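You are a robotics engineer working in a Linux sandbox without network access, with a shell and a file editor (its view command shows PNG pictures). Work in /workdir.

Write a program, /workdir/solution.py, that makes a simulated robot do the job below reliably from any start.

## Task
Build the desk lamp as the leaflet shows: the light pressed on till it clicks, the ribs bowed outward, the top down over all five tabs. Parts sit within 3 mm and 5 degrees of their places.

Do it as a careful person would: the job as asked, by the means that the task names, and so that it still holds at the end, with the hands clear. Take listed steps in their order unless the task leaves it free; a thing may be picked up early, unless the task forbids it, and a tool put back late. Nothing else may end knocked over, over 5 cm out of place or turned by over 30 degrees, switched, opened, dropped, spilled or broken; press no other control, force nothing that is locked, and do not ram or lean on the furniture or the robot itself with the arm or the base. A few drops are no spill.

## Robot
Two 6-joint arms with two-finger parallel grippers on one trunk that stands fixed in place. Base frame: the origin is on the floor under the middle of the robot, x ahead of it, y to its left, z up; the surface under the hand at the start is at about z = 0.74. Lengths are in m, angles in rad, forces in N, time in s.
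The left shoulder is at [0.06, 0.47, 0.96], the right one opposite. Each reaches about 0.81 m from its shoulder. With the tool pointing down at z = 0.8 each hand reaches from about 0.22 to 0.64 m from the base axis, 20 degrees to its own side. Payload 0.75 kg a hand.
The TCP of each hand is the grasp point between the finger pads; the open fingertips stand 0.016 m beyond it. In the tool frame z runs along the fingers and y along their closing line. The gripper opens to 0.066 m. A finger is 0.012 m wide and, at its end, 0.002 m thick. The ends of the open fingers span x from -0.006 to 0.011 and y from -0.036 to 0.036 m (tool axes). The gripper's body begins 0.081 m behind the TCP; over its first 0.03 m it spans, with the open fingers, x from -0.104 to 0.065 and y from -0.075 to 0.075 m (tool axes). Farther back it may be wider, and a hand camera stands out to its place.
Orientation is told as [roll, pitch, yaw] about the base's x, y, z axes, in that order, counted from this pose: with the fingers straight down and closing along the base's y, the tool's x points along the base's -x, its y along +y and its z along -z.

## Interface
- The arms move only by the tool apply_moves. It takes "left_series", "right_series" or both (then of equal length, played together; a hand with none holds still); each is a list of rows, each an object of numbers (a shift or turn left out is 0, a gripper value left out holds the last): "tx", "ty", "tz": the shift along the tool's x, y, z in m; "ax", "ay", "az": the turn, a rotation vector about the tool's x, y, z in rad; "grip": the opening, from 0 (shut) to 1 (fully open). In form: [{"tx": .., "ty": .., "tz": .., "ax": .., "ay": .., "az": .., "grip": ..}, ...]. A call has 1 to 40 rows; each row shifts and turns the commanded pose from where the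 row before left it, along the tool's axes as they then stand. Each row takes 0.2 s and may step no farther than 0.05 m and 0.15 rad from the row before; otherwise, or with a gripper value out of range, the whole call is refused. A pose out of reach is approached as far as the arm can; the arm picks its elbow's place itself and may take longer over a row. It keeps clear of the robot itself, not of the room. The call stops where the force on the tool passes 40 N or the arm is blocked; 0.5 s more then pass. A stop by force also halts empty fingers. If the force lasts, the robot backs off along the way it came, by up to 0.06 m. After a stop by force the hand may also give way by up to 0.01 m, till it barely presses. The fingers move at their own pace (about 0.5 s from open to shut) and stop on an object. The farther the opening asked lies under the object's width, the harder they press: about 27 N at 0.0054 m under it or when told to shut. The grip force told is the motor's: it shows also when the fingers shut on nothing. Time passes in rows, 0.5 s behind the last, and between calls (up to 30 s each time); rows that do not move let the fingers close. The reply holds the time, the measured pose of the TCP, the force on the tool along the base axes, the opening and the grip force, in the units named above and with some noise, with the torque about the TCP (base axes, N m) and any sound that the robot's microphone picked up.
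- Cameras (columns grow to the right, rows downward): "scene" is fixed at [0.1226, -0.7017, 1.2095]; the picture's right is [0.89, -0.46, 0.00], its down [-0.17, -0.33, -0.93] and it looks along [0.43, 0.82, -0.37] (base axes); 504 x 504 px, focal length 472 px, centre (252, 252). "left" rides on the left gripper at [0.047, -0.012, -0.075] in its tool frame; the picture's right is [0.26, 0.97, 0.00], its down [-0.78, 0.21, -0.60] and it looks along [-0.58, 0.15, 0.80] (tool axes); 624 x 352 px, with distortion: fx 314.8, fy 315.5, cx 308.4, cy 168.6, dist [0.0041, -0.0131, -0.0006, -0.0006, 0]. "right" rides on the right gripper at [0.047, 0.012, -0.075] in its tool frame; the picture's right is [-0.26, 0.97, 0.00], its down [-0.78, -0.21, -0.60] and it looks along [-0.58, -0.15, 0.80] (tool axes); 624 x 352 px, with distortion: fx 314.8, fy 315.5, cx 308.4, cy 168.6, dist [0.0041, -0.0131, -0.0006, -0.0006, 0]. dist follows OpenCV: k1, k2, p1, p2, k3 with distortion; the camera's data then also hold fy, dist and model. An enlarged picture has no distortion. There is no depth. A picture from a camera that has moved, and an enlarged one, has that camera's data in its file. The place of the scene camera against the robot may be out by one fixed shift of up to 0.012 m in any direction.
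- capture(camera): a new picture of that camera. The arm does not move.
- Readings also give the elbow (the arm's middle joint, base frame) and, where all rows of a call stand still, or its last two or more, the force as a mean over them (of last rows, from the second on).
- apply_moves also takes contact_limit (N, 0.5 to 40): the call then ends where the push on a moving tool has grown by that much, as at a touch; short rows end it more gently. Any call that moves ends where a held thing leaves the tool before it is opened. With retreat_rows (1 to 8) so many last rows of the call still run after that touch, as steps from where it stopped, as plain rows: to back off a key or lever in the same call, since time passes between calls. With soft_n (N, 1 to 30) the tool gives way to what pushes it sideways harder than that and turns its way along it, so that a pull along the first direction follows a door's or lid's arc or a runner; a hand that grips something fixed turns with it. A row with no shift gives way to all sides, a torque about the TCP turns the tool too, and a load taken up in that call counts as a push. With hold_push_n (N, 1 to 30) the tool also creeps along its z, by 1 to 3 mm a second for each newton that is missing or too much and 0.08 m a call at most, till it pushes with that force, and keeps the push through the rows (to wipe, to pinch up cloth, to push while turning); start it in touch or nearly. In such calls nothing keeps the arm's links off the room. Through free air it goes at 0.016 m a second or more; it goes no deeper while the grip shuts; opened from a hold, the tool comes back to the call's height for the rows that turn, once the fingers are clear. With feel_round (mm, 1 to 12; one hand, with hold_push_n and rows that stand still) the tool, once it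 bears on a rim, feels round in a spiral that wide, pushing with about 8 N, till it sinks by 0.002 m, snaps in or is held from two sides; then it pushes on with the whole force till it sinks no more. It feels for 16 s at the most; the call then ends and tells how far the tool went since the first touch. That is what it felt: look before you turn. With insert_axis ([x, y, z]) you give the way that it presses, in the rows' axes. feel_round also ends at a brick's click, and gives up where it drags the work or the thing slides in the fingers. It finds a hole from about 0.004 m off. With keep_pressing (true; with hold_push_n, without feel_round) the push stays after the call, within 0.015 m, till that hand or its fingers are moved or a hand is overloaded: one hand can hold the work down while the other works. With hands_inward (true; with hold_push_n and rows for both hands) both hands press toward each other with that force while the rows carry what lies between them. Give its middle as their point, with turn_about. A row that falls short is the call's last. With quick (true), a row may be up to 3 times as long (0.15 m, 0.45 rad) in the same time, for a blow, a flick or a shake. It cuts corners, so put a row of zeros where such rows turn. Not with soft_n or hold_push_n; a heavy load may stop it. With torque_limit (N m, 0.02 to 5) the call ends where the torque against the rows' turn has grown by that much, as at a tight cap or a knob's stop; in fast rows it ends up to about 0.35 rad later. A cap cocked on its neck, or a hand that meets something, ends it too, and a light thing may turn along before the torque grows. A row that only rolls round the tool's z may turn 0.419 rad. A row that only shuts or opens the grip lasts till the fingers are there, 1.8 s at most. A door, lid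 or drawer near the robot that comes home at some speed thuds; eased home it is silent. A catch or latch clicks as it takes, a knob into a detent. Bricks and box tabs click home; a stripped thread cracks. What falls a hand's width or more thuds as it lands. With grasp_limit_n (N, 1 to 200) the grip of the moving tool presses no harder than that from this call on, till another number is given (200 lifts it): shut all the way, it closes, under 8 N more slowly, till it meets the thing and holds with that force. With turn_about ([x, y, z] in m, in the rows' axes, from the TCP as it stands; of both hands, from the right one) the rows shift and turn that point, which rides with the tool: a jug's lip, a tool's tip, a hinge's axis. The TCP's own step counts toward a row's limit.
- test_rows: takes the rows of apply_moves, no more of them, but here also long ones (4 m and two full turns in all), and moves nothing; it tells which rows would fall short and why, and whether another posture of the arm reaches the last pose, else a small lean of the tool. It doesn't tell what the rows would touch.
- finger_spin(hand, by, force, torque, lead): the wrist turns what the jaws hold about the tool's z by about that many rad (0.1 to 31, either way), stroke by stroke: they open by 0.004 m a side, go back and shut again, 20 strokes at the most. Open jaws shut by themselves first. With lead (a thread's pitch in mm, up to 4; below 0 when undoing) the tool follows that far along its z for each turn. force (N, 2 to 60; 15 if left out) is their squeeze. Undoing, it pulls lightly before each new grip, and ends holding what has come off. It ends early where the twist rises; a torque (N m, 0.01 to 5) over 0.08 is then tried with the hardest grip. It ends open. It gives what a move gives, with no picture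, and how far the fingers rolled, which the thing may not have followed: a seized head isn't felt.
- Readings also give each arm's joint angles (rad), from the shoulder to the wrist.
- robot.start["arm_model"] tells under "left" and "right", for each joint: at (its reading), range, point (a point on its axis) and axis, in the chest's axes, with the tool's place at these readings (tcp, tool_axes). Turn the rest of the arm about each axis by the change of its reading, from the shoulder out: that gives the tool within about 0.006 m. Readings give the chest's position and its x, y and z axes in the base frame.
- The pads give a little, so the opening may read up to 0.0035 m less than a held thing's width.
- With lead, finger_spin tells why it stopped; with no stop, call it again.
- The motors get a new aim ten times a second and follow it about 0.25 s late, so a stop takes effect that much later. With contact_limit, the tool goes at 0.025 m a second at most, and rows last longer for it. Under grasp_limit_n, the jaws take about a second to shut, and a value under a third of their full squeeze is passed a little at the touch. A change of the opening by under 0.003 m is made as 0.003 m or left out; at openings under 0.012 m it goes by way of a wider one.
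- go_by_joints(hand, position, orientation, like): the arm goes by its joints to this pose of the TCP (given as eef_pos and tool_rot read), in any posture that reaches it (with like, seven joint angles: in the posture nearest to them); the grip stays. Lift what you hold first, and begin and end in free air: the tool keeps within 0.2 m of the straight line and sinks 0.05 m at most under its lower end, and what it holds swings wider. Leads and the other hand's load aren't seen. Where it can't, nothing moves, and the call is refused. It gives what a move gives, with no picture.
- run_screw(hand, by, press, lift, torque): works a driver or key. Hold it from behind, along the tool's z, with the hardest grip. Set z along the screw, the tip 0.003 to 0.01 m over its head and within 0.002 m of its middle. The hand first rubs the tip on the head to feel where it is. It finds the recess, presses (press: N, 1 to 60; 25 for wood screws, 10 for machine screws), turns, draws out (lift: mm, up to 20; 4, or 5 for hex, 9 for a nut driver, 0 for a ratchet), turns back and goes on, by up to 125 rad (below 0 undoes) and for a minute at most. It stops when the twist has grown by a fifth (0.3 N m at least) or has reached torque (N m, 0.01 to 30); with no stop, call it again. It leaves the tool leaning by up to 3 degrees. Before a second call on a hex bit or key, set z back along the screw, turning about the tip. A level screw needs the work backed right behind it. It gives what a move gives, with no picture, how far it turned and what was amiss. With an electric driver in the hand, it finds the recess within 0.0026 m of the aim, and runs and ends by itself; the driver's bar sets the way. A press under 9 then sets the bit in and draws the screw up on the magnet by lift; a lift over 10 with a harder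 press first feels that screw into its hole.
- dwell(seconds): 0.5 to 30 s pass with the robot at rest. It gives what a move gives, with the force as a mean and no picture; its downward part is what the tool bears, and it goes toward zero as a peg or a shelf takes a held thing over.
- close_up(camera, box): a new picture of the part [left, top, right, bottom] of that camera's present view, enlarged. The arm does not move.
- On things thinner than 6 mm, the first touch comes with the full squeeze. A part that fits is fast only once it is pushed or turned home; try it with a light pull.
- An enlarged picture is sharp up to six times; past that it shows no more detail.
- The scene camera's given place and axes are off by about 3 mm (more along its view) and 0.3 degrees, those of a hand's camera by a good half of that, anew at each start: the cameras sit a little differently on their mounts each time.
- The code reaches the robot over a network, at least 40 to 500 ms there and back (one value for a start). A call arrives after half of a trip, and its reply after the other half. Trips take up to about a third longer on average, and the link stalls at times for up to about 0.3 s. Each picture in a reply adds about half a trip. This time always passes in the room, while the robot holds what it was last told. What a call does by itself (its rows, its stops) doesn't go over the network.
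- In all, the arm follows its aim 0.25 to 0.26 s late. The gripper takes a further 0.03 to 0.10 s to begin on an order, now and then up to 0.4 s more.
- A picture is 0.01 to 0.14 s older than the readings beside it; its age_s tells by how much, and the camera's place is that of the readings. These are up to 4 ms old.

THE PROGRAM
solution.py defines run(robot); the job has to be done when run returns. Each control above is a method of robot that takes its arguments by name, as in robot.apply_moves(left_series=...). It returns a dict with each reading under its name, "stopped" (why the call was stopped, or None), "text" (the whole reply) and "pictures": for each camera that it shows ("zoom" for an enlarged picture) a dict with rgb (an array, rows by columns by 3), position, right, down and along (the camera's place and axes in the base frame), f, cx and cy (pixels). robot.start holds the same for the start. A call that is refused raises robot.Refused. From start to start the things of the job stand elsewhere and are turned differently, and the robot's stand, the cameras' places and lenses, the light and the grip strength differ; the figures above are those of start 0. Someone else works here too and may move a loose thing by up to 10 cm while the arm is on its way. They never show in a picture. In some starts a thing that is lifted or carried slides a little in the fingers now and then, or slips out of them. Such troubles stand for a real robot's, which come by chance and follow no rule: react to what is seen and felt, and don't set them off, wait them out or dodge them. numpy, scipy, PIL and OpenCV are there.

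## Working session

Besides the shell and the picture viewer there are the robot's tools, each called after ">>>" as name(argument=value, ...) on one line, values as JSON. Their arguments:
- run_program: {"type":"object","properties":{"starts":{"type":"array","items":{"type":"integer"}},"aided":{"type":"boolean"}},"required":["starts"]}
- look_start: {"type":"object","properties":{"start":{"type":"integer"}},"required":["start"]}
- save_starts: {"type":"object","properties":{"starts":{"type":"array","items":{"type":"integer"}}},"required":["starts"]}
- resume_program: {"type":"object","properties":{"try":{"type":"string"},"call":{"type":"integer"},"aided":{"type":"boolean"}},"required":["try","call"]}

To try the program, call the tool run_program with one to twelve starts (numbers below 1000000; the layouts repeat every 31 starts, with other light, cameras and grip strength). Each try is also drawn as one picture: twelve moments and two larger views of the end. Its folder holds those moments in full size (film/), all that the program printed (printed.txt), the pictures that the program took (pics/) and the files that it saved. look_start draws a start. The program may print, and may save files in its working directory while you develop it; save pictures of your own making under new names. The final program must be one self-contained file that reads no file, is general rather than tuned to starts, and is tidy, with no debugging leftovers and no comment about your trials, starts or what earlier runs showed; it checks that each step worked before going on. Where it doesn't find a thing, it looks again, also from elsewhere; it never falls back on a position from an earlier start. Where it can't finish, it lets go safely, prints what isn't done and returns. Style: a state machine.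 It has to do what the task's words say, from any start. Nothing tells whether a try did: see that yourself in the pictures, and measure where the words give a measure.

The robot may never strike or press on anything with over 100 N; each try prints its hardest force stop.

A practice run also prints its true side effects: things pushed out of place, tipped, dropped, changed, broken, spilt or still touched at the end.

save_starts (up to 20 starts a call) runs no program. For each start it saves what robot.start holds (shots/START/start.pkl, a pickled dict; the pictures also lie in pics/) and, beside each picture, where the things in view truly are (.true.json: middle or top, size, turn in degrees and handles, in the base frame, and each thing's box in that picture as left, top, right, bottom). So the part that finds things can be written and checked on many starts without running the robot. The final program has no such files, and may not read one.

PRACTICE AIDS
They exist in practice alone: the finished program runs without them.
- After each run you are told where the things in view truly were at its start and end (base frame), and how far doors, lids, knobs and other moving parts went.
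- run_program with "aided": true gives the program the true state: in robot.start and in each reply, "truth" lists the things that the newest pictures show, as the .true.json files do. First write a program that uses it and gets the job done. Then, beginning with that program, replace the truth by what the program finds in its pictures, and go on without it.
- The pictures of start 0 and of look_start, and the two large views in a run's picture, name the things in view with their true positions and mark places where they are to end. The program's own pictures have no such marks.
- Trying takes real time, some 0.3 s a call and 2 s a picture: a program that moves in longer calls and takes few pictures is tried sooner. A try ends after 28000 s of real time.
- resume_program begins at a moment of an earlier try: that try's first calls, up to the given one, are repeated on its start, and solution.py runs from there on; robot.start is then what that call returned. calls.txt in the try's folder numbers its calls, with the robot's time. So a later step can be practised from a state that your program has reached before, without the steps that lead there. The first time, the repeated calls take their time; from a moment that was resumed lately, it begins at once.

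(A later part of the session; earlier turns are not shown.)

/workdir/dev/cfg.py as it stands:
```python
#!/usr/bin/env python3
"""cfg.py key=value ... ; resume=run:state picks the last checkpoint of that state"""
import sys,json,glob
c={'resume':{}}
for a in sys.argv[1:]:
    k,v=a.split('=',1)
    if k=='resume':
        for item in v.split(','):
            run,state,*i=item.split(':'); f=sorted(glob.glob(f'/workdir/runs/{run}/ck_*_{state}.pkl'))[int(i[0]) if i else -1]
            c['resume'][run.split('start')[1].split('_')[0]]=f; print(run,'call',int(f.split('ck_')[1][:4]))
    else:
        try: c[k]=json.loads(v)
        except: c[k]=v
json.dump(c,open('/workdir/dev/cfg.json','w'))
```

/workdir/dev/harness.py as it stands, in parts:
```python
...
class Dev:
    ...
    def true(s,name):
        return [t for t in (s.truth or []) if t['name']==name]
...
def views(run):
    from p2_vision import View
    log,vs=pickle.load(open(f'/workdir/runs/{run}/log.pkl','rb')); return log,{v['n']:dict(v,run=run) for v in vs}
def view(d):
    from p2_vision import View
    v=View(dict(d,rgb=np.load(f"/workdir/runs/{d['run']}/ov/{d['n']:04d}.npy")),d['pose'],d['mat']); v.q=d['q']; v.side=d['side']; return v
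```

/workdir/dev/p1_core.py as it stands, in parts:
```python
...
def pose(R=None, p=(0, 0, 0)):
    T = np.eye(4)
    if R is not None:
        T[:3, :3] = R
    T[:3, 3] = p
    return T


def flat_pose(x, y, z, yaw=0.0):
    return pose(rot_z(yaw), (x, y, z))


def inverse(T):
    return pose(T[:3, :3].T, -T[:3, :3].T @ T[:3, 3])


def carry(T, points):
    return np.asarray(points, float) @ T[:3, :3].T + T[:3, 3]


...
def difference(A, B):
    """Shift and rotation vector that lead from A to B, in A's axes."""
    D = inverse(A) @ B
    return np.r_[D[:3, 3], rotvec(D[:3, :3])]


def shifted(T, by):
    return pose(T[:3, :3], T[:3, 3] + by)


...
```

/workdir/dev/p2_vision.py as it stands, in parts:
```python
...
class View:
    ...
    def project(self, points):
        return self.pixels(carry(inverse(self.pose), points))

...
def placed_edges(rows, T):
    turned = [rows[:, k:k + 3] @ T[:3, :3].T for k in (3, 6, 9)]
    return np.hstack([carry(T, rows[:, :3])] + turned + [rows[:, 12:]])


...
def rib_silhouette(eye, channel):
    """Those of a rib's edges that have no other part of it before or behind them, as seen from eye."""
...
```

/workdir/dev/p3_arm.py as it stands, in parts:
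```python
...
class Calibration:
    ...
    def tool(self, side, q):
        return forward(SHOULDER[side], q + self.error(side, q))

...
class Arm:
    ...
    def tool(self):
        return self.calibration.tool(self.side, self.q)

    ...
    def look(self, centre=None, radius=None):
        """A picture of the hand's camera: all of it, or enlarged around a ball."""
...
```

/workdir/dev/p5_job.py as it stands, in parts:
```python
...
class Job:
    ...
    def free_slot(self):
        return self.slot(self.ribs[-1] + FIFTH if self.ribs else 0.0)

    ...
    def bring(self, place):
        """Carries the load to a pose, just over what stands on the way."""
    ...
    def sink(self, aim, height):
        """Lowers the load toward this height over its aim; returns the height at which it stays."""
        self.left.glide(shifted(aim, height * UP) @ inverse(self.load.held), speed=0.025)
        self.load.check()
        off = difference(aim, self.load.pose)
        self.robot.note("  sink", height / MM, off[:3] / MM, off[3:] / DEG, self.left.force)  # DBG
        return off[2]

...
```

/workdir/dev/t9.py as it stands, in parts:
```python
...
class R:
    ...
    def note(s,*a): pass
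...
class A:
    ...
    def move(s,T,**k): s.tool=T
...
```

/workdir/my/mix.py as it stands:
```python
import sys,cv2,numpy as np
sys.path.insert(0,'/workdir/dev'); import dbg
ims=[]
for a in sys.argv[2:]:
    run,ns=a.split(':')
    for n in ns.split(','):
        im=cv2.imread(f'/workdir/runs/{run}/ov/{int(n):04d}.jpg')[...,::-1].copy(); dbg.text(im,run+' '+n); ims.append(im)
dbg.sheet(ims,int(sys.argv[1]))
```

View /workdir/my/m1.png

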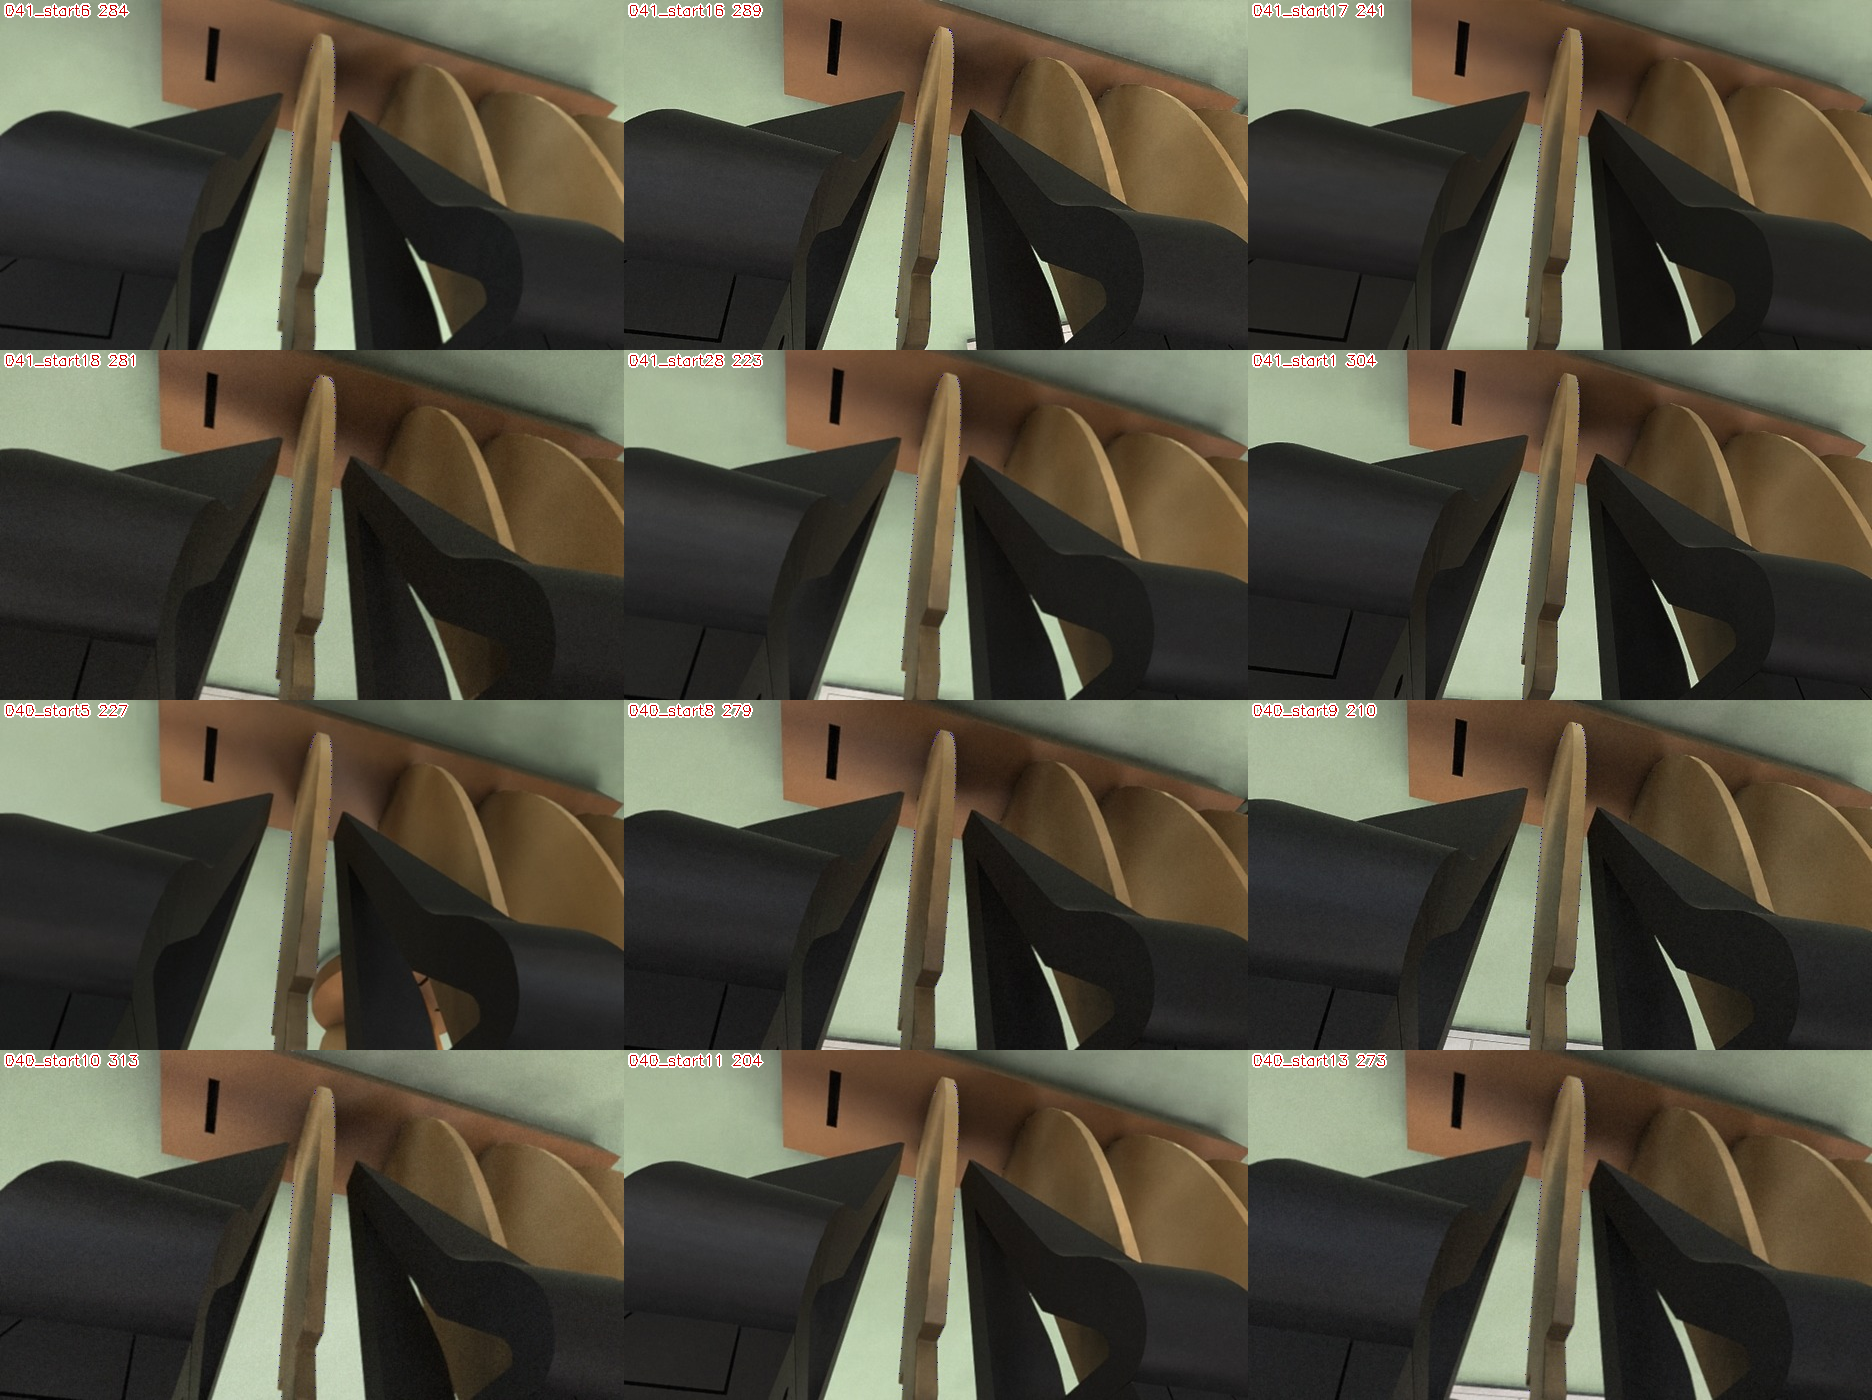

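```bash
cd /workdir/dev; cat > x_piv.py <<'E'
from p5_job import *
def experiment(job):
    arm,load=job.left,job.load; seat=job.free_slot(); rim=RIB_TAB
    job.bring(seat @ flat_pose(0.008, 0, rim + 0.022))
    def pics():
        arm.move(seat @ flat_pose(0, -0.005, rim + 0.013) @ inverse(load.held), speed=0.05)
        arm.look(); arm.look(carry(seat, (-0.018, 0, 0)), 0.06); arm.look(carry(load.pose, (0.008, 0.002, -0.004)), 0.0)
        job.robot.note('pics',[ (t['centre'],t['tilt']) for t in job.robot.true('plywood rib') if t['centre'][2]>0.83])
        job.robot.log.append((job.robot.n,'pose',dict(tool=arm.tool,held=load.held,seat=seat),{},''))
    pics()
    for dx,depth in ((0,5),(0,7),(0,8),(0,9),(0,10),(0,12)):
        aim=seat@flat_pose(dx*MM,0.006,0)
        over = shifted(aim, (rim + 0.006) * UP) @ inverse(load.held)
        arm.move(over, speed=0.05); job.sink(aim,rim-depth*MM); arm.move(over, speed=0.05)
        pics()
E
./cfg.py resume=041_start7:set_rib:2,041_start18:set_rib:0,041_start1:set_rib:4,041_start28:set_rib:1 x=x_piv
```

```text
041_start7 call 282
041_start18 call 256
041_start1 call 392
041_start28 call 225
```

>>> resume_program(try="041_start7", call=282, aided=true)

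```text
start 7: the program ran to its end; ended at 535 s after 47 calls; force stops 0; side effects: lamp rib2 is still touched; picture: runs/042_start7/film.png
truly, at the start (base frame, m): lamp base middle [0.483, 0.012, 0.756], turned -84.0 degrees; shade tube middle [0.329, 0.025, 0.795], turned 179.0 degrees; plywood rib middle [0.512, -0.118, 0.816], turned -167.0 degrees; plywood rib middle [0.523, -0.162, 0.816], turned -167.0 degrees; plywood rib middle [0.533, -0.207, 0.816], turned -167.0 degrees; plywood rib middle [0.544, -0.252, 0.816], turned -167.0 degrees; plywood rib middle [0.554, -0.297, 0.816], turned -167.0 degrees; lamp top middle [0.405, 0.184, 0.753], turned -2.0 degrees; puck light middle [0.557, 0.141, 0.753], turned -127.0 degrees; slotted block middle [0.54, -0.206, 0.75], turned -77.0 degrees
truly, at the end (base frame, m): lamp base middle [0.376, 0.291, 0.756], turned -104.0 degrees; shade tube middle [0.382, 0.291, 0.822], turned -151.0 degrees; plywood rib middle [0.302, 0.169, 0.816], turned -167.0 degrees; plywood rib middle [0.312, 0.124, 0.816], turned -167.0 degrees; plywood rib middle [0.319, 0.312, 0.851], turned 166.0 degrees; plywood rib middle [0.373, 0.346, 0.82], turned 94.0 degrees; plywood rib middle [0.43, 0.312, 0.82], turned 22.0 degrees; lamp top middle [0.553, 0.298, 0.753], turned 19.0 degrees; slotted block middle [0.328, 0.081, 0.75], turned -77.0 degrees
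```

>>> resume_program(try="041_start18", call=256, aided=true)

```text
start 18: the program ran to its end; ended at 482 s after 47 calls; force stops 0; side effects: lamp rib4 is still touched; picture: runs/043_start18/film.png
truly, at the start (base frame, m): lamp base middle [0.537, -0.007, 0.756], turned 56.0 degrees; shade tube middle [0.344, 0.26, 0.795], turned -20.0 degrees; plywood rib middle [0.561, -0.171, 0.816], turned -172.0 degrees; plywood rib middle [0.568, -0.216, 0.816], turned -172.0 degrees; plywood rib middle [0.575, -0.262, 0.816], turned -172.0 degrees; plywood rib middle [0.581, -0.307, 0.816], turned -172.0 degrees; plywood rib middle [0.588, -0.353, 0.816], turned -172.0 degrees; lamp top middle [0.571, 0.318, 0.753], turned 35.0 degrees; puck light middle [0.424, 0.157, 0.753], turned -4.0 degrees
truly, at the end (base frame, m): lamp base middle [0.446, 0.292, 0.756], turned 39.0 degrees; shade tube middle [0.443, 0.291, 0.821], turned -4.0 degrees; plywood rib middle [0.35, 0.198, 0.816], turned -172.0 degrees; plywood rib middle [0.357, 0.153, 0.816], turned -172.0 degrees; plywood rib middle [0.363, 0.107, 0.816], turned -172.0 degrees; plywood rib middle [0.37, 0.061, 0.816], turned -172.0 degrees; plywood rib middle [0.5, 0.311, 0.849], turned 22.0 degrees; lamp top middle [0.545, 0.437, 0.753], turned 47.0 degrees; slotted block middle [0.37, 0.108, 0.75], turned -82.0 degrees; leaflet middle [0.79, 0.088, 0.873], turned -88.0 degrees
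```

>>> resume_program(try="041_start1", call=392, aided=true)

```text
start 1: the program ran to its end; ended at 758 s after 47 calls; force stops 0; side effects: lamp rib0 is still touched; picture: runs/044_start1/film.png
truly, at the start (base frame, m): lamp base middle [0.53, 0.079, 0.756], turned -87.0 degrees; shade tube middle [0.359, 0.116, 0.795], turned -89.0 degrees; plywood rib middle [0.466, -0.159, 0.816], turned 168.0 degrees; plywood rib middle [0.456, -0.204, 0.816], turned 168.0 degrees; plywood rib middle [0.447, -0.249, 0.816], turned 168.0 degrees; plywood rib middle [0.437, -0.294, 0.816], turned 168.0 degrees; plywood rib middle [0.428, -0.339, 0.816], turned 168.0 degrees; lamp top middle [0.456, 0.291, 0.753], turned -80.0 degrees; puck light middle [0.587, -0.049, 0.753], turned -113.0 degrees; slotted block middle [0.453, -0.251, 0.75], turned -102.0 degrees
truly, at the end (base frame, m): lamp base middle [0.439, 0.267, 0.756], turned -114.0 degrees; shade tube middle [0.437, 0.269, 0.821], turned -72.0 degrees; plywood rib middle [0.462, 0.216, 0.852], turned -60.0 degrees; plywood rib middle [0.402, 0.225, 0.82], turned -132.0 degrees; plywood rib middle [0.389, 0.289, 0.82], turned 156.0 degrees; plywood rib middle [0.444, 0.321, 0.82], turned 84.0 degrees; plywood rib middle [0.492, 0.278, 0.82], turned 13.0 degrees; lamp top middle [0.504, 0.424, 0.753], turned -62.0 degrees; slotted block middle [0.336, 0.068, 0.75], turned -102.0 degrees; leaflet middle [0.78, -0.089, 0.873], turned -96.0 degrees
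```

>>> resume_program(try="041_start28", call=225, aided=true)

```text
start 28: the program ran to its end; ended at 424 s after 47 calls; force stops 0; side effects: lamp rib3 is still touched; picture: runs/045_start28/film.png
truly, at the start (base frame, m): lamp base middle [0.536, 0.16, 0.756], turned 80.0 degrees; shade tube middle [0.562, 0.328, 0.795], turned -163.0 degrees; plywood rib middle [0.483, 0.002, 0.816], turned 173.0 degrees; plywood rib middle [0.478, -0.044, 0.816], turned 173.0 degrees; plywood rib middle [0.472, -0.09, 0.816], turned 173.0 degrees; plywood rib middle [0.467, -0.135, 0.816], turned 173.0 degrees; plywood rib middle [0.462, -0.181, 0.816], turned 173.0 degrees; lamp top middle [0.541, 0.484, 0.753], turned -114.0 degrees; puck light middle [0.313, 0.176, 0.753], turned 172.0 degrees
truly, at the end (base frame, m): lamp base middle [0.441, 0.265, 0.756], turned 82.0 degrees; shade tube middle [0.442, 0.264, 0.82], turned -151.0 degrees; plywood rib middle [0.334, 0.151, 0.816], turned 172.0 degrees; plywood rib middle [0.328, 0.106, 0.816], turned 172.0 degrees; plywood rib middle [0.322, 0.06, 0.816], turned 172.0 degrees; plywood rib middle [0.47, 0.314, 0.849], turned 64.0 degrees; plywood rib middle [0.495, 0.257, 0.82], turned -8.0 degrees; lamp top middle [0.541, 0.484, 0.753], turned -114.0 degrees; slotted block middle [0.329, 0.059, 0.75], turned -98.0 degrees; leaflet middle [0.77, 0.121, 0.873], turned -100.0 degrees
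```

```bash
cd /workdir/runs; for r in 042_start7 043_start18 044_start1 045_start28; do echo $r; cat $r/notes.txt | cut -c1-200; done; ls 042_start7/ov/*.jpg | xargs -n1 basename | tr '\n' ' '; A=$(ls 042_start7/ov/*.jpg | xargs -n1 basename | cut -c1-4 | awk 'NR%3==1' | sed 's/^0*//' | sed -n '1p;2p;3p;4p;5p;7p' | tr '\n' ',' | sed 's/,$//'); B=$(ls 043_start18/ov/*.jpg | xargs -n1 basename | cut -c1-4 | awk 'NR%3==1' | sed 's/^0*//' | sed -n '1p;2p;3p;4p;5p;7p'| tr '\n' ',' | sed 's/,$//'); python3 /workdir/my/mix.py 3 042_start7:$A 043_start18:$B
```

```text
042_start7
282|475 resumed (np.float64(0.003755104018471345), '/workdir/runs/041_start7/ck_0282_set_rib.pkl') /workdir/runs/042_start7
282|475   bring at 1.015
287|483 pics [([0.325, 0.31, 0.847], 0)]
289|488   sink 10.5 [1.8 -1.6 13.8] [-0.03 0.11 0.20] [-4.2 1.9 9.8]
294|491 pics [([0.322, 0.312, 0.849], 1)]
296|496   sink 8.5 [-0.9 -0.3 13.9] [0.03 0.51 0.04] [-2.4 2.0 16.0]
301|500 pics [([0.323, 0.311, 0.85], 2)]
303|505   sink 7.5 [-0.1 -1.1 13.9] [-0.02 0.48 0.19] [-4.9 2.9 15.3]
308|508 pics [([0.323, 0.312, 0.849], 3)]
310|513   sink 6.5 [-2.8 -0.3 14.2] [-0.03 0.78 -0.11] [-2.5 1.9 14.0]
315|517 pics [([0.321, 0.311, 0.85], 6)]
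317|522   sink 5.5 [-5.4 0.4 14.0] [0.17 1.33 0.08] [-3.5 3.1 17.1]
322|526 pics [([0.321, 0.312, 0.852], 11)]
324|531   sink 3.5 [-6.7 1.2 13.0] [0.2 1.7 -0.0] [-1.5 2.2 18.2]
329|535 pics [([0.319, 0.312, 0.851], 19)]
043_start18
256|420 resumed (np.float64(0.0029946377224963163), '/workdir/runs/041_start18/ck_0256_set_rib.pkl') /workdir/runs/043_start18
256|420   bring at 0.994
261|431 pics [([0.497, 0.309, 0.847], 1)]
263|436   sink 10.5 [0.4 -0.7 14.8] [-0.17 -0.15 -0.10] [0.4 1.4 5.9]
268|440 pics [([0.498, 0.31, 0.848], 1)]
270|444   sink 8.5 [0.3 -1.5 14.7] [-0.23 -0.44 -0.00] [-0.9 0.1 7.0]
275|448 pics [([0.498, 0.309, 0.848], 2)]
277|452   sink 7.5 [0.3 -1.3 14.5] [-0.21 -0.30 -0.13] [0.0 0.1 9.0]
282|456 pics [([0.499, 0.31, 0.849], 3)]
284|461   sink 6.5 [-0.3 -0.0 14.3] [-0.18 -0.32 -0.17] [-3.0 1.4 4.0]
289|464 pics [([0.497, 0.31, 0.849], 5)]
291|469   sink 5.5 [1.4 -1.4 13.9] [-0.38 -0.62 -0.11] [-3.4 1.2 8.6]
296|473 pics [([0.498, 0.311, 0.85], 6)]
298|478   sink 3.5 [4.1 0.9 13.5] [-0.28 -1.03 -0.05] [-2.1 1.9 6.4]
303|481 pics [([0.5, 0.311, 0.849], 8)]
044_start1
392|689 resumed (np.float64(0.005533242394059774), '/workdir/runs/041_start1/ck_0392_set_rib.pkl') /workdir/runs/044_start1
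392|689   bring at 1.013
397|699 pics [([0.463, 0.217, 0.85], 0)]
399|705   sink 10.5 [0.3 -0.4 14.6] [0.07 0.01 -0.19] [-1.1 0.3 5.1]
404|709 pics [([0.462, 0.218, 0.85], 1)]
406|714   sink 8.5 [1.0 -0.6 14.2] [0.08 -0.33 -0.05] [-0.4 0.4 6.3]
411|718 pics [([0.463, 0.218, 0.849], 1)]
413|724   sink 7.5 [1.4 0.4 14.1] [0.29 -0.33 -0.13] [-1.2 -0.5 6.9]
418|727 pics [([0.464, 0.218, 0.85], 2)]
420|733   sink 6.5 [-0.1 -0.3 14.2] [0.22 -0.33 -0.26] [-1.8 1.9 7.6]
425|737 pics [([0.462, 0.218, 0.85], 3)]
427|743   sink 5.5 [2.7 1.0 14.0] [0.26 -0.59 -0.11] [-0.5 -0.7 7.8]
432|747 pics [([0.461, 0.217, 0.851], 4)]
434|752   sink 3.5 [3.9 1.6 13.5] [0.49 -1.08 -0.03] [0.7 -0.7 9.6]
439|756 pics [([0.462, 0.216, 0.852], 6)]
045_start28
225|364 resumed (np.float64(0.005151803788283262), '/workdir/runs/041_start28/ck_0225_set_rib.pkl') /workdir/runs/045_start28
225|364   bring at 1.015
230|374 pics [([0.471, 0.313, 0.848], 1)]
232|378   sink 10.5 [-0.2 -1.1 14.8] [-0.48 0.07 0.07] [-2.8 0.2 4.0]
237|382 pics [([0.471, 0.312, 0.849], 1)]
239|386   sink 8.5 [-1.4 -2.2 14.4] [-0.75 0.09 0.10] [-3.2 1.5 7.7]
244|390 pics [([0.469, 0.313, 0.848], 1)]
246|395   sink 7.5 [-0.4 -1.9 14.3] [-0.73 -0.08 -0.05] [-3.8 1.6 8.8]
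251|398 pics [([0.468, 0.313, 0.848], 1)]
253|403   sink 6.5 [-0.2 -2.3 14.1] [-0.78 -0.10 -0.22] [-3.1 1.8 8.8]
258|407 pics [([0.469, 0.313, 0.849], 1)]
260|412   sink 5.5 [-0.4 -3.3 13.9] [-0.88 -0.02 0.21] [-2.1 1.4 9.9]
265|415 pics [([0.468, 0.313, 0.849], 1)]
267|420   sink 3.5 [0.7 -3.1 13.7] [-1.00 -0.25 0.01] [-2.8 2.4 12.2]
272|424 pics [([0.47, 0.314, 0.849], 1)]
0285.jpg 0286.jpg 0287.jpg 0292.jpg 0293.jpg 0294.jpg 0299.jpg 0300.jpg 0301.jpg 0306.jpg 0307.jpg 0308.jpg 0313.jpg 0314.jpg 0315.jpg 0320.jpg 0321.jpg 0322.jpg 0327.jpg 0328.jpg 0329.jpg 
```

View /workdir/my/m1.png

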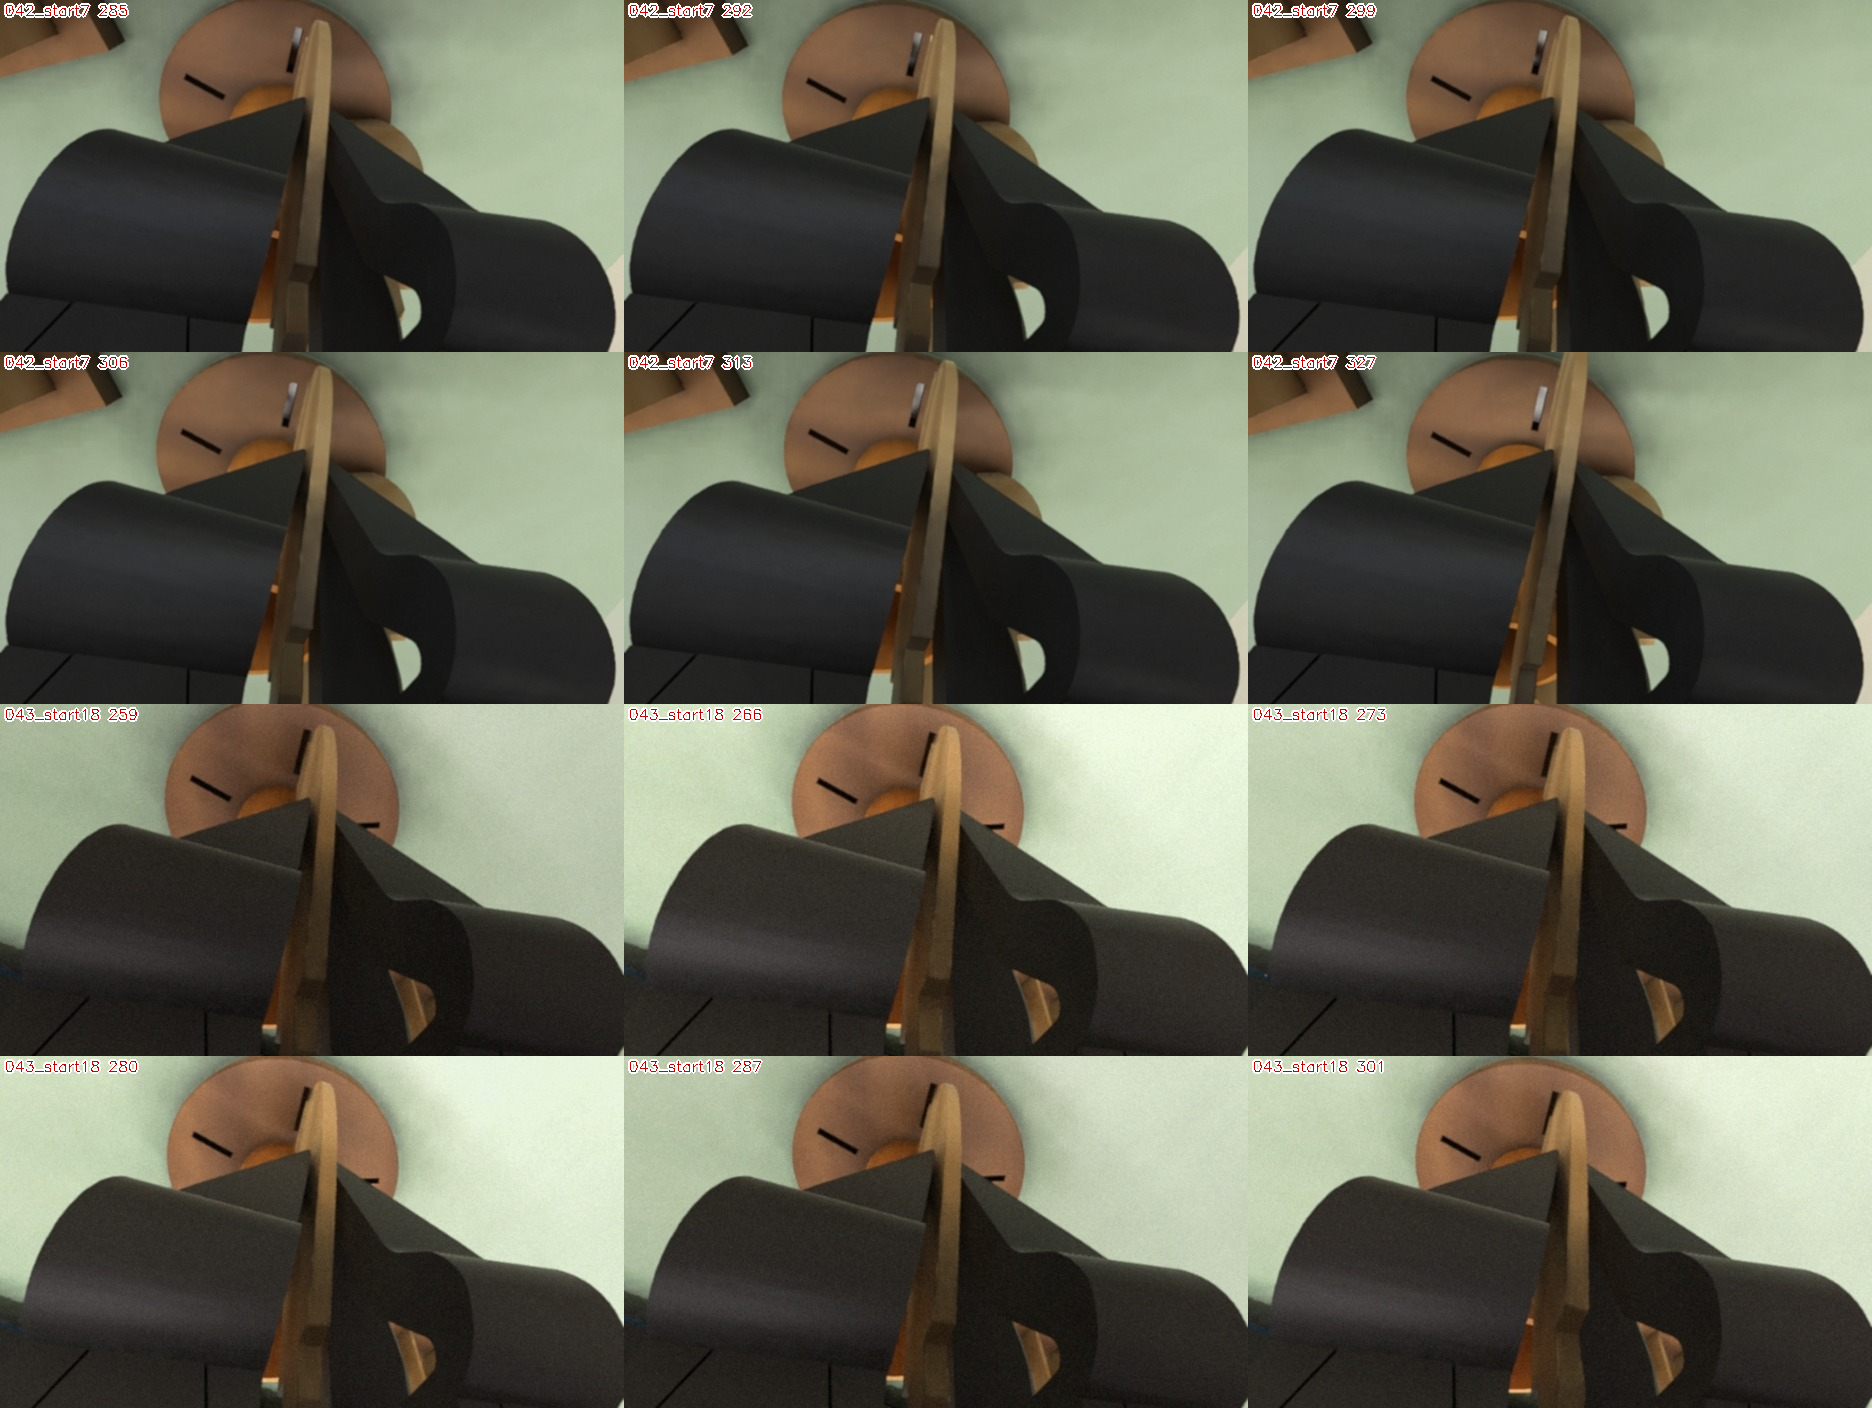

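```bash
cd /workdir/dev; cat > t21.py <<'E'
import sys; sys.path.insert(0,'/workdir/dev')
from p5_job import *
import harness,dbg
np.set_printoptions(suppress=True,linewidth=220,precision=2)
SHOULDER_PTS=np.array([(x,y,115.5) for x in np.linspace(2.3,7.7,10) for y in (-1.2,-0.4,0.4,1.2)])*MM
BESIDE=np.array([(x,y,z) for x,z in [(8+0.3*d,115.5-d) for d in np.linspace(0.3,2.5,5)]+[(2,115.5+d) for d in np.linspace(0.3,2.5,5)] for y in (-1.2,-0.4,0.4,1.2)])*MM
def slide(view,T,reach=12):
    sl=np.arange(-reach,reach+0.01,0.1)*MM
    br=np.log(cv2.GaussianBlur(view.colour.mean(axis=2),(0,0),1.0))
    def val(P):
        uv=view.project(carry(T,P[None]+sl[:,None,None]*UP))
        return ndimage.map_coordinates(br,[uv[...,1]-0.5,uv[...,0]-0.5],order=1,mode='nearest').mean(axis=1)
    s=val(BESIDE)-val(SHOULDER_PTS)
    return sl[s.argmax()],s.max(),s
PAD=pose(None,(0.003,0,float(sys.argv[1])*MM))
def sil(view,T,tool,spread,reach):
    pad=tool@PAD; pad=pose(T[:3,:3],pad[:3,3])
    rows=rib_silhouette(carry(inverse(T),view.pose[:3,3]),BLONDNESS); rows=rows[rows[:,2]<0.1]
    P,share,count=fit(view,placed_edges(rows,inverse(pad)@T),pad,spread,reach)
    return P@inverse(pad)@T,share,count
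UPR=np.array([3*MM,3*MM,0.05*MM,0.01,0.0005,0.01]); PIV=np.array([0.05*MM,3*MM,0.05*MM,0.01,0.15,0.01])
ims=[]
for run in ('042_start7','043_start18','044_start1','045_start28'):
    log,vs=harness.views(run); held=None
    for n,name,k,r,tag in log:
        if name!='pose': continue
        full,mid,zoom=[harness.view(vs[i]) for i in (n-2,n-1,n)]; tool=k['tool']; first=held is None
        T=tool@(k['held'] if first else held); out=[]
        for it in range(3):
            T,share,count=sil(full,T,tool,UPR if first else PIV,4*MM)
            d,c,s=slide(full,T); T=T@pose(None,d*UP); out+=[d/MM]
        Tf=T
        T,share2,count2=sil(zoom,T,tool,UPR if first else PIV,1.2*MM)
        held=inverse(tool)@T
        if first: ref=held
        tr=[t for t in vs[n]['truth'] if 'rib' in t['name'] and t['centre'][2]>0.83][0]
        D=difference(ref@pose(None,-RIB_TAB*UP),held@pose(None,-RIB_TAB*UP))
        base=[t for t in vs[n]['truth'] if 'base' in t['name']][0]
        b=k['seat']@flat_pose(-SLOT_RADIUS,0,0)
        e=k['seat'][:3,:3].T@((carry(T,(0.007,0,0.056))-b[:3,3])-(np.array(tr['centre'])-np.r_[base['centre'][:2],0.765]))
        print(run,n,'true',tr['tilt'],'est %.1f (full %.1f)'%(difference(k['seat'],T)[4]/DEG,difference(k['seat'],Tf)[4]/DEG),'tab',D[:3]/MM,'sl',np.array(out),'c %.2f'%c,'2nd %.2f'%s[abs(np.arange(len(s))-s.argmax())>30].max(),'share %.2f %d %.2f %d'%(share,count,share2,count2),'centre err',e/MM,('vs grasp',difference(k['held'],held)[:3]/MM) if first else '')
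E
python3 t21.py 8
```

```text
042_start7 287 true 0 est -0.2 (full -0.2) tab [0. 0. 0.] sl [0.9 0.1 0.1] c 0.46 2nd 0.04 share 0.79 143 0.87 93 centre err [0.95 1.28 1.19] ('vs grasp', array([0.29, 0.04, 1.1 ]))
042_start7 294 true 1 est -0.7 (full -0.8) tab [ 0.68 -0.12 -0.06] sl [-0.1 -0.   0.1] c 0.45 2nd 0.05 share 0.89 162 0.94 95 centre err [1.97 0.66 0.97] 
042_start7 301 true 2 est -2.2 (full -2.4) tab [ 2.92 -0.14  0.09] sl [ 0.4 -0.1 -0. ] c 0.43 2nd 0.04 share 0.84 154 0.93 81 centre err [1.93 0.51 0.57] 
042_start7 308 true 3 est -3.2 (full -3.2) tab [ 4.28 -0.13  0.33] sl [ 0.3 -0.  -0. ] c 0.37 2nd 0.07 share 0.65 119 0.89 75 centre err [1.79 0.6  0.77] 
042_start7 315 true 6 est -5.8 (full -5.8) tab [ 8.42 -0.14  0.69] sl [ 0.4 -0.  -0. ] c 0.39 2nd 0.09 share 0.59 111 0.96 68 centre err [1.52 0.61 0.8 ] 
042_start7 322 true 11 est -11.1 (full -10.6) tab [15.65 -0.16  1.89] sl [ 0.9 -0.1 -0. ] c 0.43 2nd 0.04 share 0.62 94 0.99 66 centre err [1.48 1.55 0.44] 
042_start7 329 true 19 est -17.7 (full -18.5) tab [25.05 -0.37  2.39] sl [ 1.1 -0.  -0.3] c 0.25 2nd 0.08 share 0.65 73 0.95 61 centre err [1.87 1.05 0.88] 
043_start18 261 true 1 est 0.2 (full 0.2) tab [0. 0. 0.] sl [ 0.9  0.1 -0. ] c 0.37 2nd 0.06 share 0.62 110 0.79 88 centre err [ 0.46 -2.05  1.45] ('vs grasp', array([ 0.36, -0.27,  1.  ]))
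043_start18 268 true 1 est 0.7 (full 0.5) tab [-0.55  0.07 -0.05] sl [-0.2  0.1 -0. ] c 0.38 2nd 0.04 share 0.63 152 0.89 103 centre err [-0.22 -1.34  1.9 ] 
043_start18 275 true 2 est 1.6 (full 1.4) tab [-2.11  0.06  0.14] sl [-0. -0. -0.] c 0.36 2nd 0.03 share 0.61 135 0.84 113 centre err [ 0.3  -1.57  1.23] 
043_start18 282 true 3 est 2.6 (full 2.6) tab [-3.6   0.19  0.64] sl [ 0.3 -0.  -0. ] c 0.41 2nd 0.04 share 0.59 141 0.90 119 centre err [ 0.15 -1.02  0.89] 
043_start18 289 true 5 est 3.9 (full 3.7) tab [-4.9   0.17  0.94] sl [ 0.1 -0.  -0. ] c 0.37 2nd 0.07 share 0.65 130 0.89 116 centre err [ 0.54 -1.74  1.22] 
043_start18 296 true 6 est 5.3 (full 5.1) tab [-7.25  0.33  1.49] sl [ 0.1 -0.  -0. ] c 0.40 2nd 0.06 share 0.69 139 0.91 117 centre err [ 0.55 -1.16  0.8 ] 
043_start18 303 true 8 est 8.6 (full 7.9) tab [-12.05   0.53   4.94] sl [ 0.4 -0.   0.4] c 0.38 2nd 0.14 share 0.57 127 0.89 112 centre err [-0.22 -0.86  2.3 ] 
044_start1 397 true 0 est -0.0 (full -0.0) tab [0. 0. 0.] sl [ 0.7  0.1 -0. ] c 0.33 2nd 0.08 share 0.97 168 0.92 109 centre err [0.03 0.03 0.71] ('vs grasp', array([0.9 , 0.12, 0.81]))
044_start1 404 true 1 est 0.6 (full 0.5) tab [-0.34 -0.1  -0.06] sl [-0.1  0.1 -0.1] c 0.29 2nd 0.10 share 0.91 147 0.93 115 centre err [-0.46  0.6   0.74] 
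044_start1 411 true 1 est 0.5 (full 0.4) tab [-0.32 -0.08  0.14] sl [ 0.2 -0.  -0. ] c 0.30 2nd 0.05 share 0.93 149 0.91 113 centre err [-0.31  0.95  1.03] 
044_start1 418 true 2 est 1.6 (full 1.8) tab [-1.66 -0.1   0.62] sl [ 0.2 -0.   0.1] c 0.27 2nd 0.01 share 0.91 147 0.91 122 centre err [0.06 0.11 1.17] 
044_start1 425 true 3 est 2.2 (full 2.0) tab [-2.56 -0.1   0.75] sl [-0. -0. -0.] c 0.26 2nd 0.04 share 0.88 139 0.93 124 centre err [0.27 0.93 1.19] 
044_start1 432 true 4 est 3.9 (full 3.8) tab [-4.72 -0.03  1.37] sl [ 0.2 -0.1  0.1] c 0.23 2nd 0.03 share 0.90 143 0.92 123 centre err [-0.43  0.86  0.77] 
044_start1 439 true 6 est 4.0 (full 5.3) tab [-4.52  0.73  6.69] sl [0.5 0.1 0.2] c 0.19 2nd 0.08 share 0.89 140 0.90 117 centre err [-0.24  0.35  2.19] 
045_start28 230 true 1 est -0.0 (full -0.0) tab [0. 0. 0.] sl [0.9 0.1 0.1] c 0.13 2nd 0.03 share 0.86 163 0.89 104 centre err [0.54 1.33 1.88] ('vs grasp', array([0.34, 0.25, 1.1 ]))
045_start28 237 true 1 est -0.1 (full -0.1) tab [0.04 0.14 0.2 ] sl [ 0.2 -0.1  0.1] c 0.12 2nd 0.02 share 0.84 152 0.89 104 centre err [0.4  1.58 1.38] 
045_start28 244 true 1 est 0.1 (full -0.0) tab [-0.21  0.17  0.02] sl [-0.3  0.1 -0. ] c 0.15 2nd 0.03 share 0.90 164 0.92 106 centre err [0.2  1.72 1.69] 
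045_start28 251 true 1 est 0.2 (full 0.3) tab [-0.23  0.18  0.32] sl [ 0.3 -0.1  0.1] c 0.14 2nd 0.02 share 0.84 152 0.91 106 centre err [0.82 1.94 1.58] 
045_start28 258 true 1 est 0.2 (full 0.2) tab [-0.38  0.14  0.42] sl [-0.  -0.   0.1] c 0.11 2nd 0.06 share 0.91 170 0.96 111 centre err [1.07 1.57 1.36] 
045_start28 265 true 1 est 0.4 (full 0.3) tab [-0.22  0.23  1.45] sl [ 1.3 -0.3  0.1] c 0.14 2nd 0.02 share 0.89 161 0.97 116 centre err [1.09 1.51 2.23] 
045_start28 272 true 1 est 1.7 (full 1.1) tab [-2.41 -0.08 -2.31] sl [ 0.3 -0.2 -0.3] c 0.12 2nd 0.02 share 0.86 161 0.64 56 centre err [0.22 2.46 1.39] 
```

```bash
cd /workdir/dev; sed -e "s/            d,c,s=slide(full,T)/            if n in(439,303,272): print('   it',(inverse(tool)@T)[:3,3]*1000,share,count)\n            d,c,s=slide(full,T)/" -e "s/        held=inverse(tool)@T$/        held=inverse(tool)@T; print('      ',held[:3,3]*1000)/" t21.py > t21b.py; python3 t21b.py 8 | grep -B6 -E " (439|303|272) true"
```

```text
       [-10.57  -0.01  71.93]
043_start18 296 true 6 est 5.3 (full 5.1) tab [-7.25  0.33  1.49] sl [ 0.1 -0.  -0. ] c 0.40 2nd 0.06 share 0.69 139 0.91 117 centre err [ 0.55 -1.16  0.8 ] 
   it [-13.47  -0.23  71.21] 0.5429864253393665 120
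   it [-13.41  -0.24  70.72] 0.5565610859728507 123
   it [-13.7   -0.27  70.37] 0.5720720720720721 127
       [-14.49  -0.18  68.92]
043_start18 303 true 8 est 8.6 (full 7.9) tab [-12.05   0.53   4.94] sl [ 0.4 -0.   0.4] c 0.38 2nd 0.14 share 0.57 127 0.89 112 centre err [-0.22 -0.86  2.3 ] 
--
       [-10.54  -0.12  71.07]
044_start1 432 true 4 est 3.9 (full 3.8) tab [-4.72 -0.03  1.37] sl [ 0.2 -0.1  0.1] c 0.23 2nd 0.03 share 0.90 143 0.92 123 centre err [-0.43  0.86  0.77] 
   it [-13.31  -0.42  70.31] 0.8987341772151899 142
   it [-12.93  -0.48  69.61] 0.879746835443038 139
   it [-12.23  -0.57  68.84] 0.8860759493670886 140
       [-10.28  -0.67  66.64]
044_start1 439 true 6 est 4.0 (full 5.3) tab [-4.52  0.73  6.69] sl [0.5 0.1 0.2] c 0.19 2nd 0.08 share 0.89 140 0.90 117 centre err [-0.24  0.35  2.19] 
--
       [-4.63 -0.47 73.79]
045_start28 265 true 1 est 0.4 (full 0.3) tab [-0.22  0.23  1.45] sl [ 1.3 -0.3  0.1] c 0.14 2nd 0.02 share 0.89 161 0.97 116 centre err [1.09 1.51 2.23] 
   it [-4.62 -0.49 73.86] 0.9052631578947369 172
   it [-4.78 -0.47 73.77] 0.8670212765957447 163
   it [-5.8  -0.31 74.52] 0.8563829787234043 161
       [-6.48 -0.31 76.83]
045_start28 272 true 1 est 1.7 (full 1.1) tab [-2.41 -0.08 -2.31] sl [ 0.3 -0.2 -0.3] c 0.12 2nd 0.02 share 0.86 161 0.64 56 centre err [0.22 2.46 1.39] 
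```

```bash
cd /workdir/runs; grep -B8 -A8 "REFUSED" 041_start16/notes.txt | cut -c1-220; grep -h "slid " 04[01]_*/notes.txt | grep -v start12 | cut -c1-100 | awk '!s[$0]++' | grep -v block | head -40;  grep -h "slid block" 04[01]_*/notes.txt | cut -c1-100 | head -40; grep -h "sink 10.5" 0{38,39,40,41}_*/notes.txt | awk '{print $6}' | tr -d ']' | sort -n | tr '\n' ' '
```

```text
170|266   measure block 0.608 [0.76 0.78] 94 d [-0.1 0.4 4.0] tilt 0.526
171|268    creep right [-1.7 1.3 1.3]
172|270    creep right [2.7 -1.3 -0.7]
173|272    creep right [-1.11 0.35 0.09]
175|276   slid block [-3.4 1.5 -1.2] [0.41 0.04 -0.46] 59.6
180|281   measure block 0.665 [0.80 0.77] 99 d [-0.5 0.4 3.7] tilt 0.158
180|281 == decide real 417
180|281 == take_rib real 417
182|284 REFUSED go_by_joints it found no way there; nothing moved
182|284 !! TROUBLE take_rib it found no way there; nothing moved
182|284 == recover real 420
184|286 == survey real 421
197|299   spotted base 0.768 [483.0 286.0 765.0]
200|303   sight left 0.857 0.972 175 d [0.73 0.02 -0.29] tilt 0.096 rise 0.530
203|307   sight left 0.732 0.966 143 d [0.54 0.28 -0.00] tilt 0.264 rise 0.871
203|307   spotted block 0.677 [412.4 79.3 760.0]
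203|307   spotted top 0.964 [397.6 558.2 746.0]
73|123   slid [-2.6 -2.6 -2.9] 15.6
148|248   slid [-7.3 -7.6 -1.6] 15.6
49|81   slid [1.1 -4.3 -0.7] 15.4
63|120   slid [-15.0 -17.2 0.5] 15.5
73|140   slid [-12.5 -1.4 0.0] 15.6
53|111   slid [-10.1 -8.9 -0.5] 15.4
98|162   slid [-7.5 -18.3 0.3] 15.5
52|86   slid [-10.8 -2.6 0.0] 15.4
53|103   slid [-5.9 -4.5 0.8] 15.5
112|206   slid [-10.7 -1.7 -1.3] 15.4
86|160   slid [-9.2 -0.6 -1.3] 15.6
122|219   slid [-8.2 -3.6 0.1] 15.6
73|130   slid [-7.5 -12.5 -0.1] 15.5
79|142   slid [-6.0 -8.5 -1.2] 15.6
68|123   slid [-16.3 -16.4 -0.5] 15.5
107|185   slid [-17.5 -15.1 -0.7] 15.5
146|248   slid [-18.0 -13.6 -0.7] 15.5
185|312   slid [-18.0 -13.7 -0.7] 15.5
225|378   slid [-18.0 -13.6 -0.9] 15.5
264|444   slid [-18.5 -13.2 -0.6] 15.5
303|513   slid [-19.2 -12.8 -0.7] 15.5
342|582   slid [-19.4 -12.5 -0.4] 15.5
381|652   slid [-16.8 -12.6 -0.7] 15.7
420|723   slid [-16.9 -12.4 -0.5] 15.5
459|797   slid [-16.8 -12.5 -1.0] 15.5
498|873   slid [-17.3 -12.7 -0.6] 15.5
537|950   slid [-17.4 -12.5 -0.7] 15.5
576|1031   slid [-17.4 -12.3 -0.6] 15.5
615|1111   slid [-17.6 -12.4 -0.8] 15.5
654|1193   slid [-17.5 -12.2 -0.6] 15.5
693|1282   slid [-17.6 -12.6 -0.3] 15.5
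732|1368   slid [-17.7 -12.3 -0.5] 15.5
771|1456   slid [-18.1 -12.3 -0.5] 15.5
810|1539   slid [-18.4 -12.5 -0.5] 15.5
849|1628   slid [-18.4 -12.6 -0.5] 15.5
888|1722   slid [-18.5 -12.2 -0.4] 15.5
927|1828   slid [-18.4 -12.2 -0.4] 15.5
966|1925   slid [-18.2 -12.4 -0.3] 15.5
1005|2020   slid [-18.1 -12.5 -0.4] 15.5
1044|2122   slid [-17.8 -12.3 -0.6] 15.5
260|428   slid block [-1.7 -1.3 0.2] [-0.03 0.20 -0.40] 59.7
472|792   slid block [0.6 -2.1 -0.1] [-0.18 0.01 -0.11] 59.5
144|224   slid block [-3.6 1.7 -1.7] [0.40 -0.10 -0.53] 59.3
352|561   slid block [2.0 -2.8 1.4] [0.01 0.09 0.34] 59.3
154|274   slid block [-5.0 1.8 -2.6] [0.40 0.36 -0.69] 59.6
228|416   slid block [-3.6 1.9 -0.8] [0.16 0.20 -0.28] 59.5
420|769   slid block [2.1 -2.3 -0.1] [0.18 0.03 0.44] 59.5
166|317   slid block [-1.4 2.6 -0.4] [0.18 -0.19 -0.46] 59.5
345|664   slid block [0.1 -3.1 -0.0] [0.33 0.05 0.67] 59.8
211|332   slid block [-6.7 1.8 0.8] [-0.03 -0.03 -0.85] 59.5
391|627   slid block [2.0 -1.0 -1.6] [0.25 -0.02 0.54] 59.5
164|264   slid block [-3.6 -0.5 -0.6] [0.10 0.09 -0.40] 59.6
147|270   slid block [1.0 3.3 0.9] [0.35 0.05 0.19] 59.3
362|683   slid block [3.0 -1.5 -2.3] [0.14 -0.15 0.66] 59.7
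225|400   slid block [0.8 0.5 -2.4] [0.42 -0.19 -0.06] 59.6
217|382   slid block [-6.2 1.3 0.9] [0.05 -0.02 -0.85] 59.7
415|733   slid block [2.0 -1.3 -1.2] [0.14 -0.17 0.60] 59.7
167|279   slid block [-5.5 0.0 1.8] [-0.08 0.43 -0.49] 59.4
377|630   slid block [3.1 -1.0 -1.4] [0.22 -0.01 0.48] 59.4
120|214   slid block [0.4 -2.6 -0.6] [0.11 0.09 0.46] 59.4
223|388   slid block [-4.9 -1.6 2.9] [-0.14 0.23 -0.47] 59.4
460|812   slid block [1.3 -0.2 -2.1] [0.09 -0.31 0.25] 59.7
175|276   slid block [-3.4 1.5 -1.2] [0.41 0.04 -0.46] 59.6
445|708   slid block [3.6 -0.5 0.7] [-0.04 -0.06 0.35] 59.6
179|326   slid block [-1.9 1.5 -2.6] [0.46 0.27 0.02] 59.7
386|705   slid block [1.8 -2.7 1.5] [-0.04 -0.06 0.56] 59.5
236|389   slid block [-6.2 0.9 2.2] [-0.13 0.43 -0.55] 59.7
480|789   slid block [2.0 -0.9 -2.3] [0.24 -0.08 0.42] 59.7
157|253   slid block [-5.0 0.3 0.1] [0.12 0.19 -0.67] 59.4
371|605   slid block [2.6 -2.7 -0.4] [-0.18 -0.23 0.64] 59.4
202|334   slid block [-1.1 1.6 -2.2] [0.21 -0.07 -0.17] 59.6
8.0 8.1 8.2 8.3 8.3 8.5 8.6 8.9 9.1 9.2 9.2 9.2 9.3 9.3 9.4 9.5 9.5 9.5 9.5 9.5 9.6 9.7 9.7 9.8 9.8 9.8 9.9 9.9 9.9 9.9 9.9 10.0 10.0 10.0 10.1 10.1 10.1 10.1 10.1 10.1 10.1 10.2 10.2 10.2 10.3 10.3 10.4 10.5 10.5 10.6 10.7 10.7 10.7 10.7 10.7 10.8 10.8 10.9 10.9 11.0 11.0 11.0 11.1 11.1 11.2 11.2 11.3 11.4 11.4 11.6 11.7 11.7 11.7 11.7 11.7 11.7 11.7 11.8 11.8 11.8 11.8 11.8 11.8 11.8 11.9 11.9 11.9 11.9 12.0 12.0 12.1 12.1 12.1 12.1 12.1 12.1 12.2 12.2 12.3 12.3 12.4 12.4 12.4 12.5 12.5 12.5 12.5 12.5 12.6 12.6 12.9 13.0 13.0 13.0 13.1 13.2 13.2 13.2 13.4 13.4 13.7 13.7 13.8 14.1 14.2 15.0 15.4 15.7 15.9 16.0 16.4 19.5 24.6 
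```

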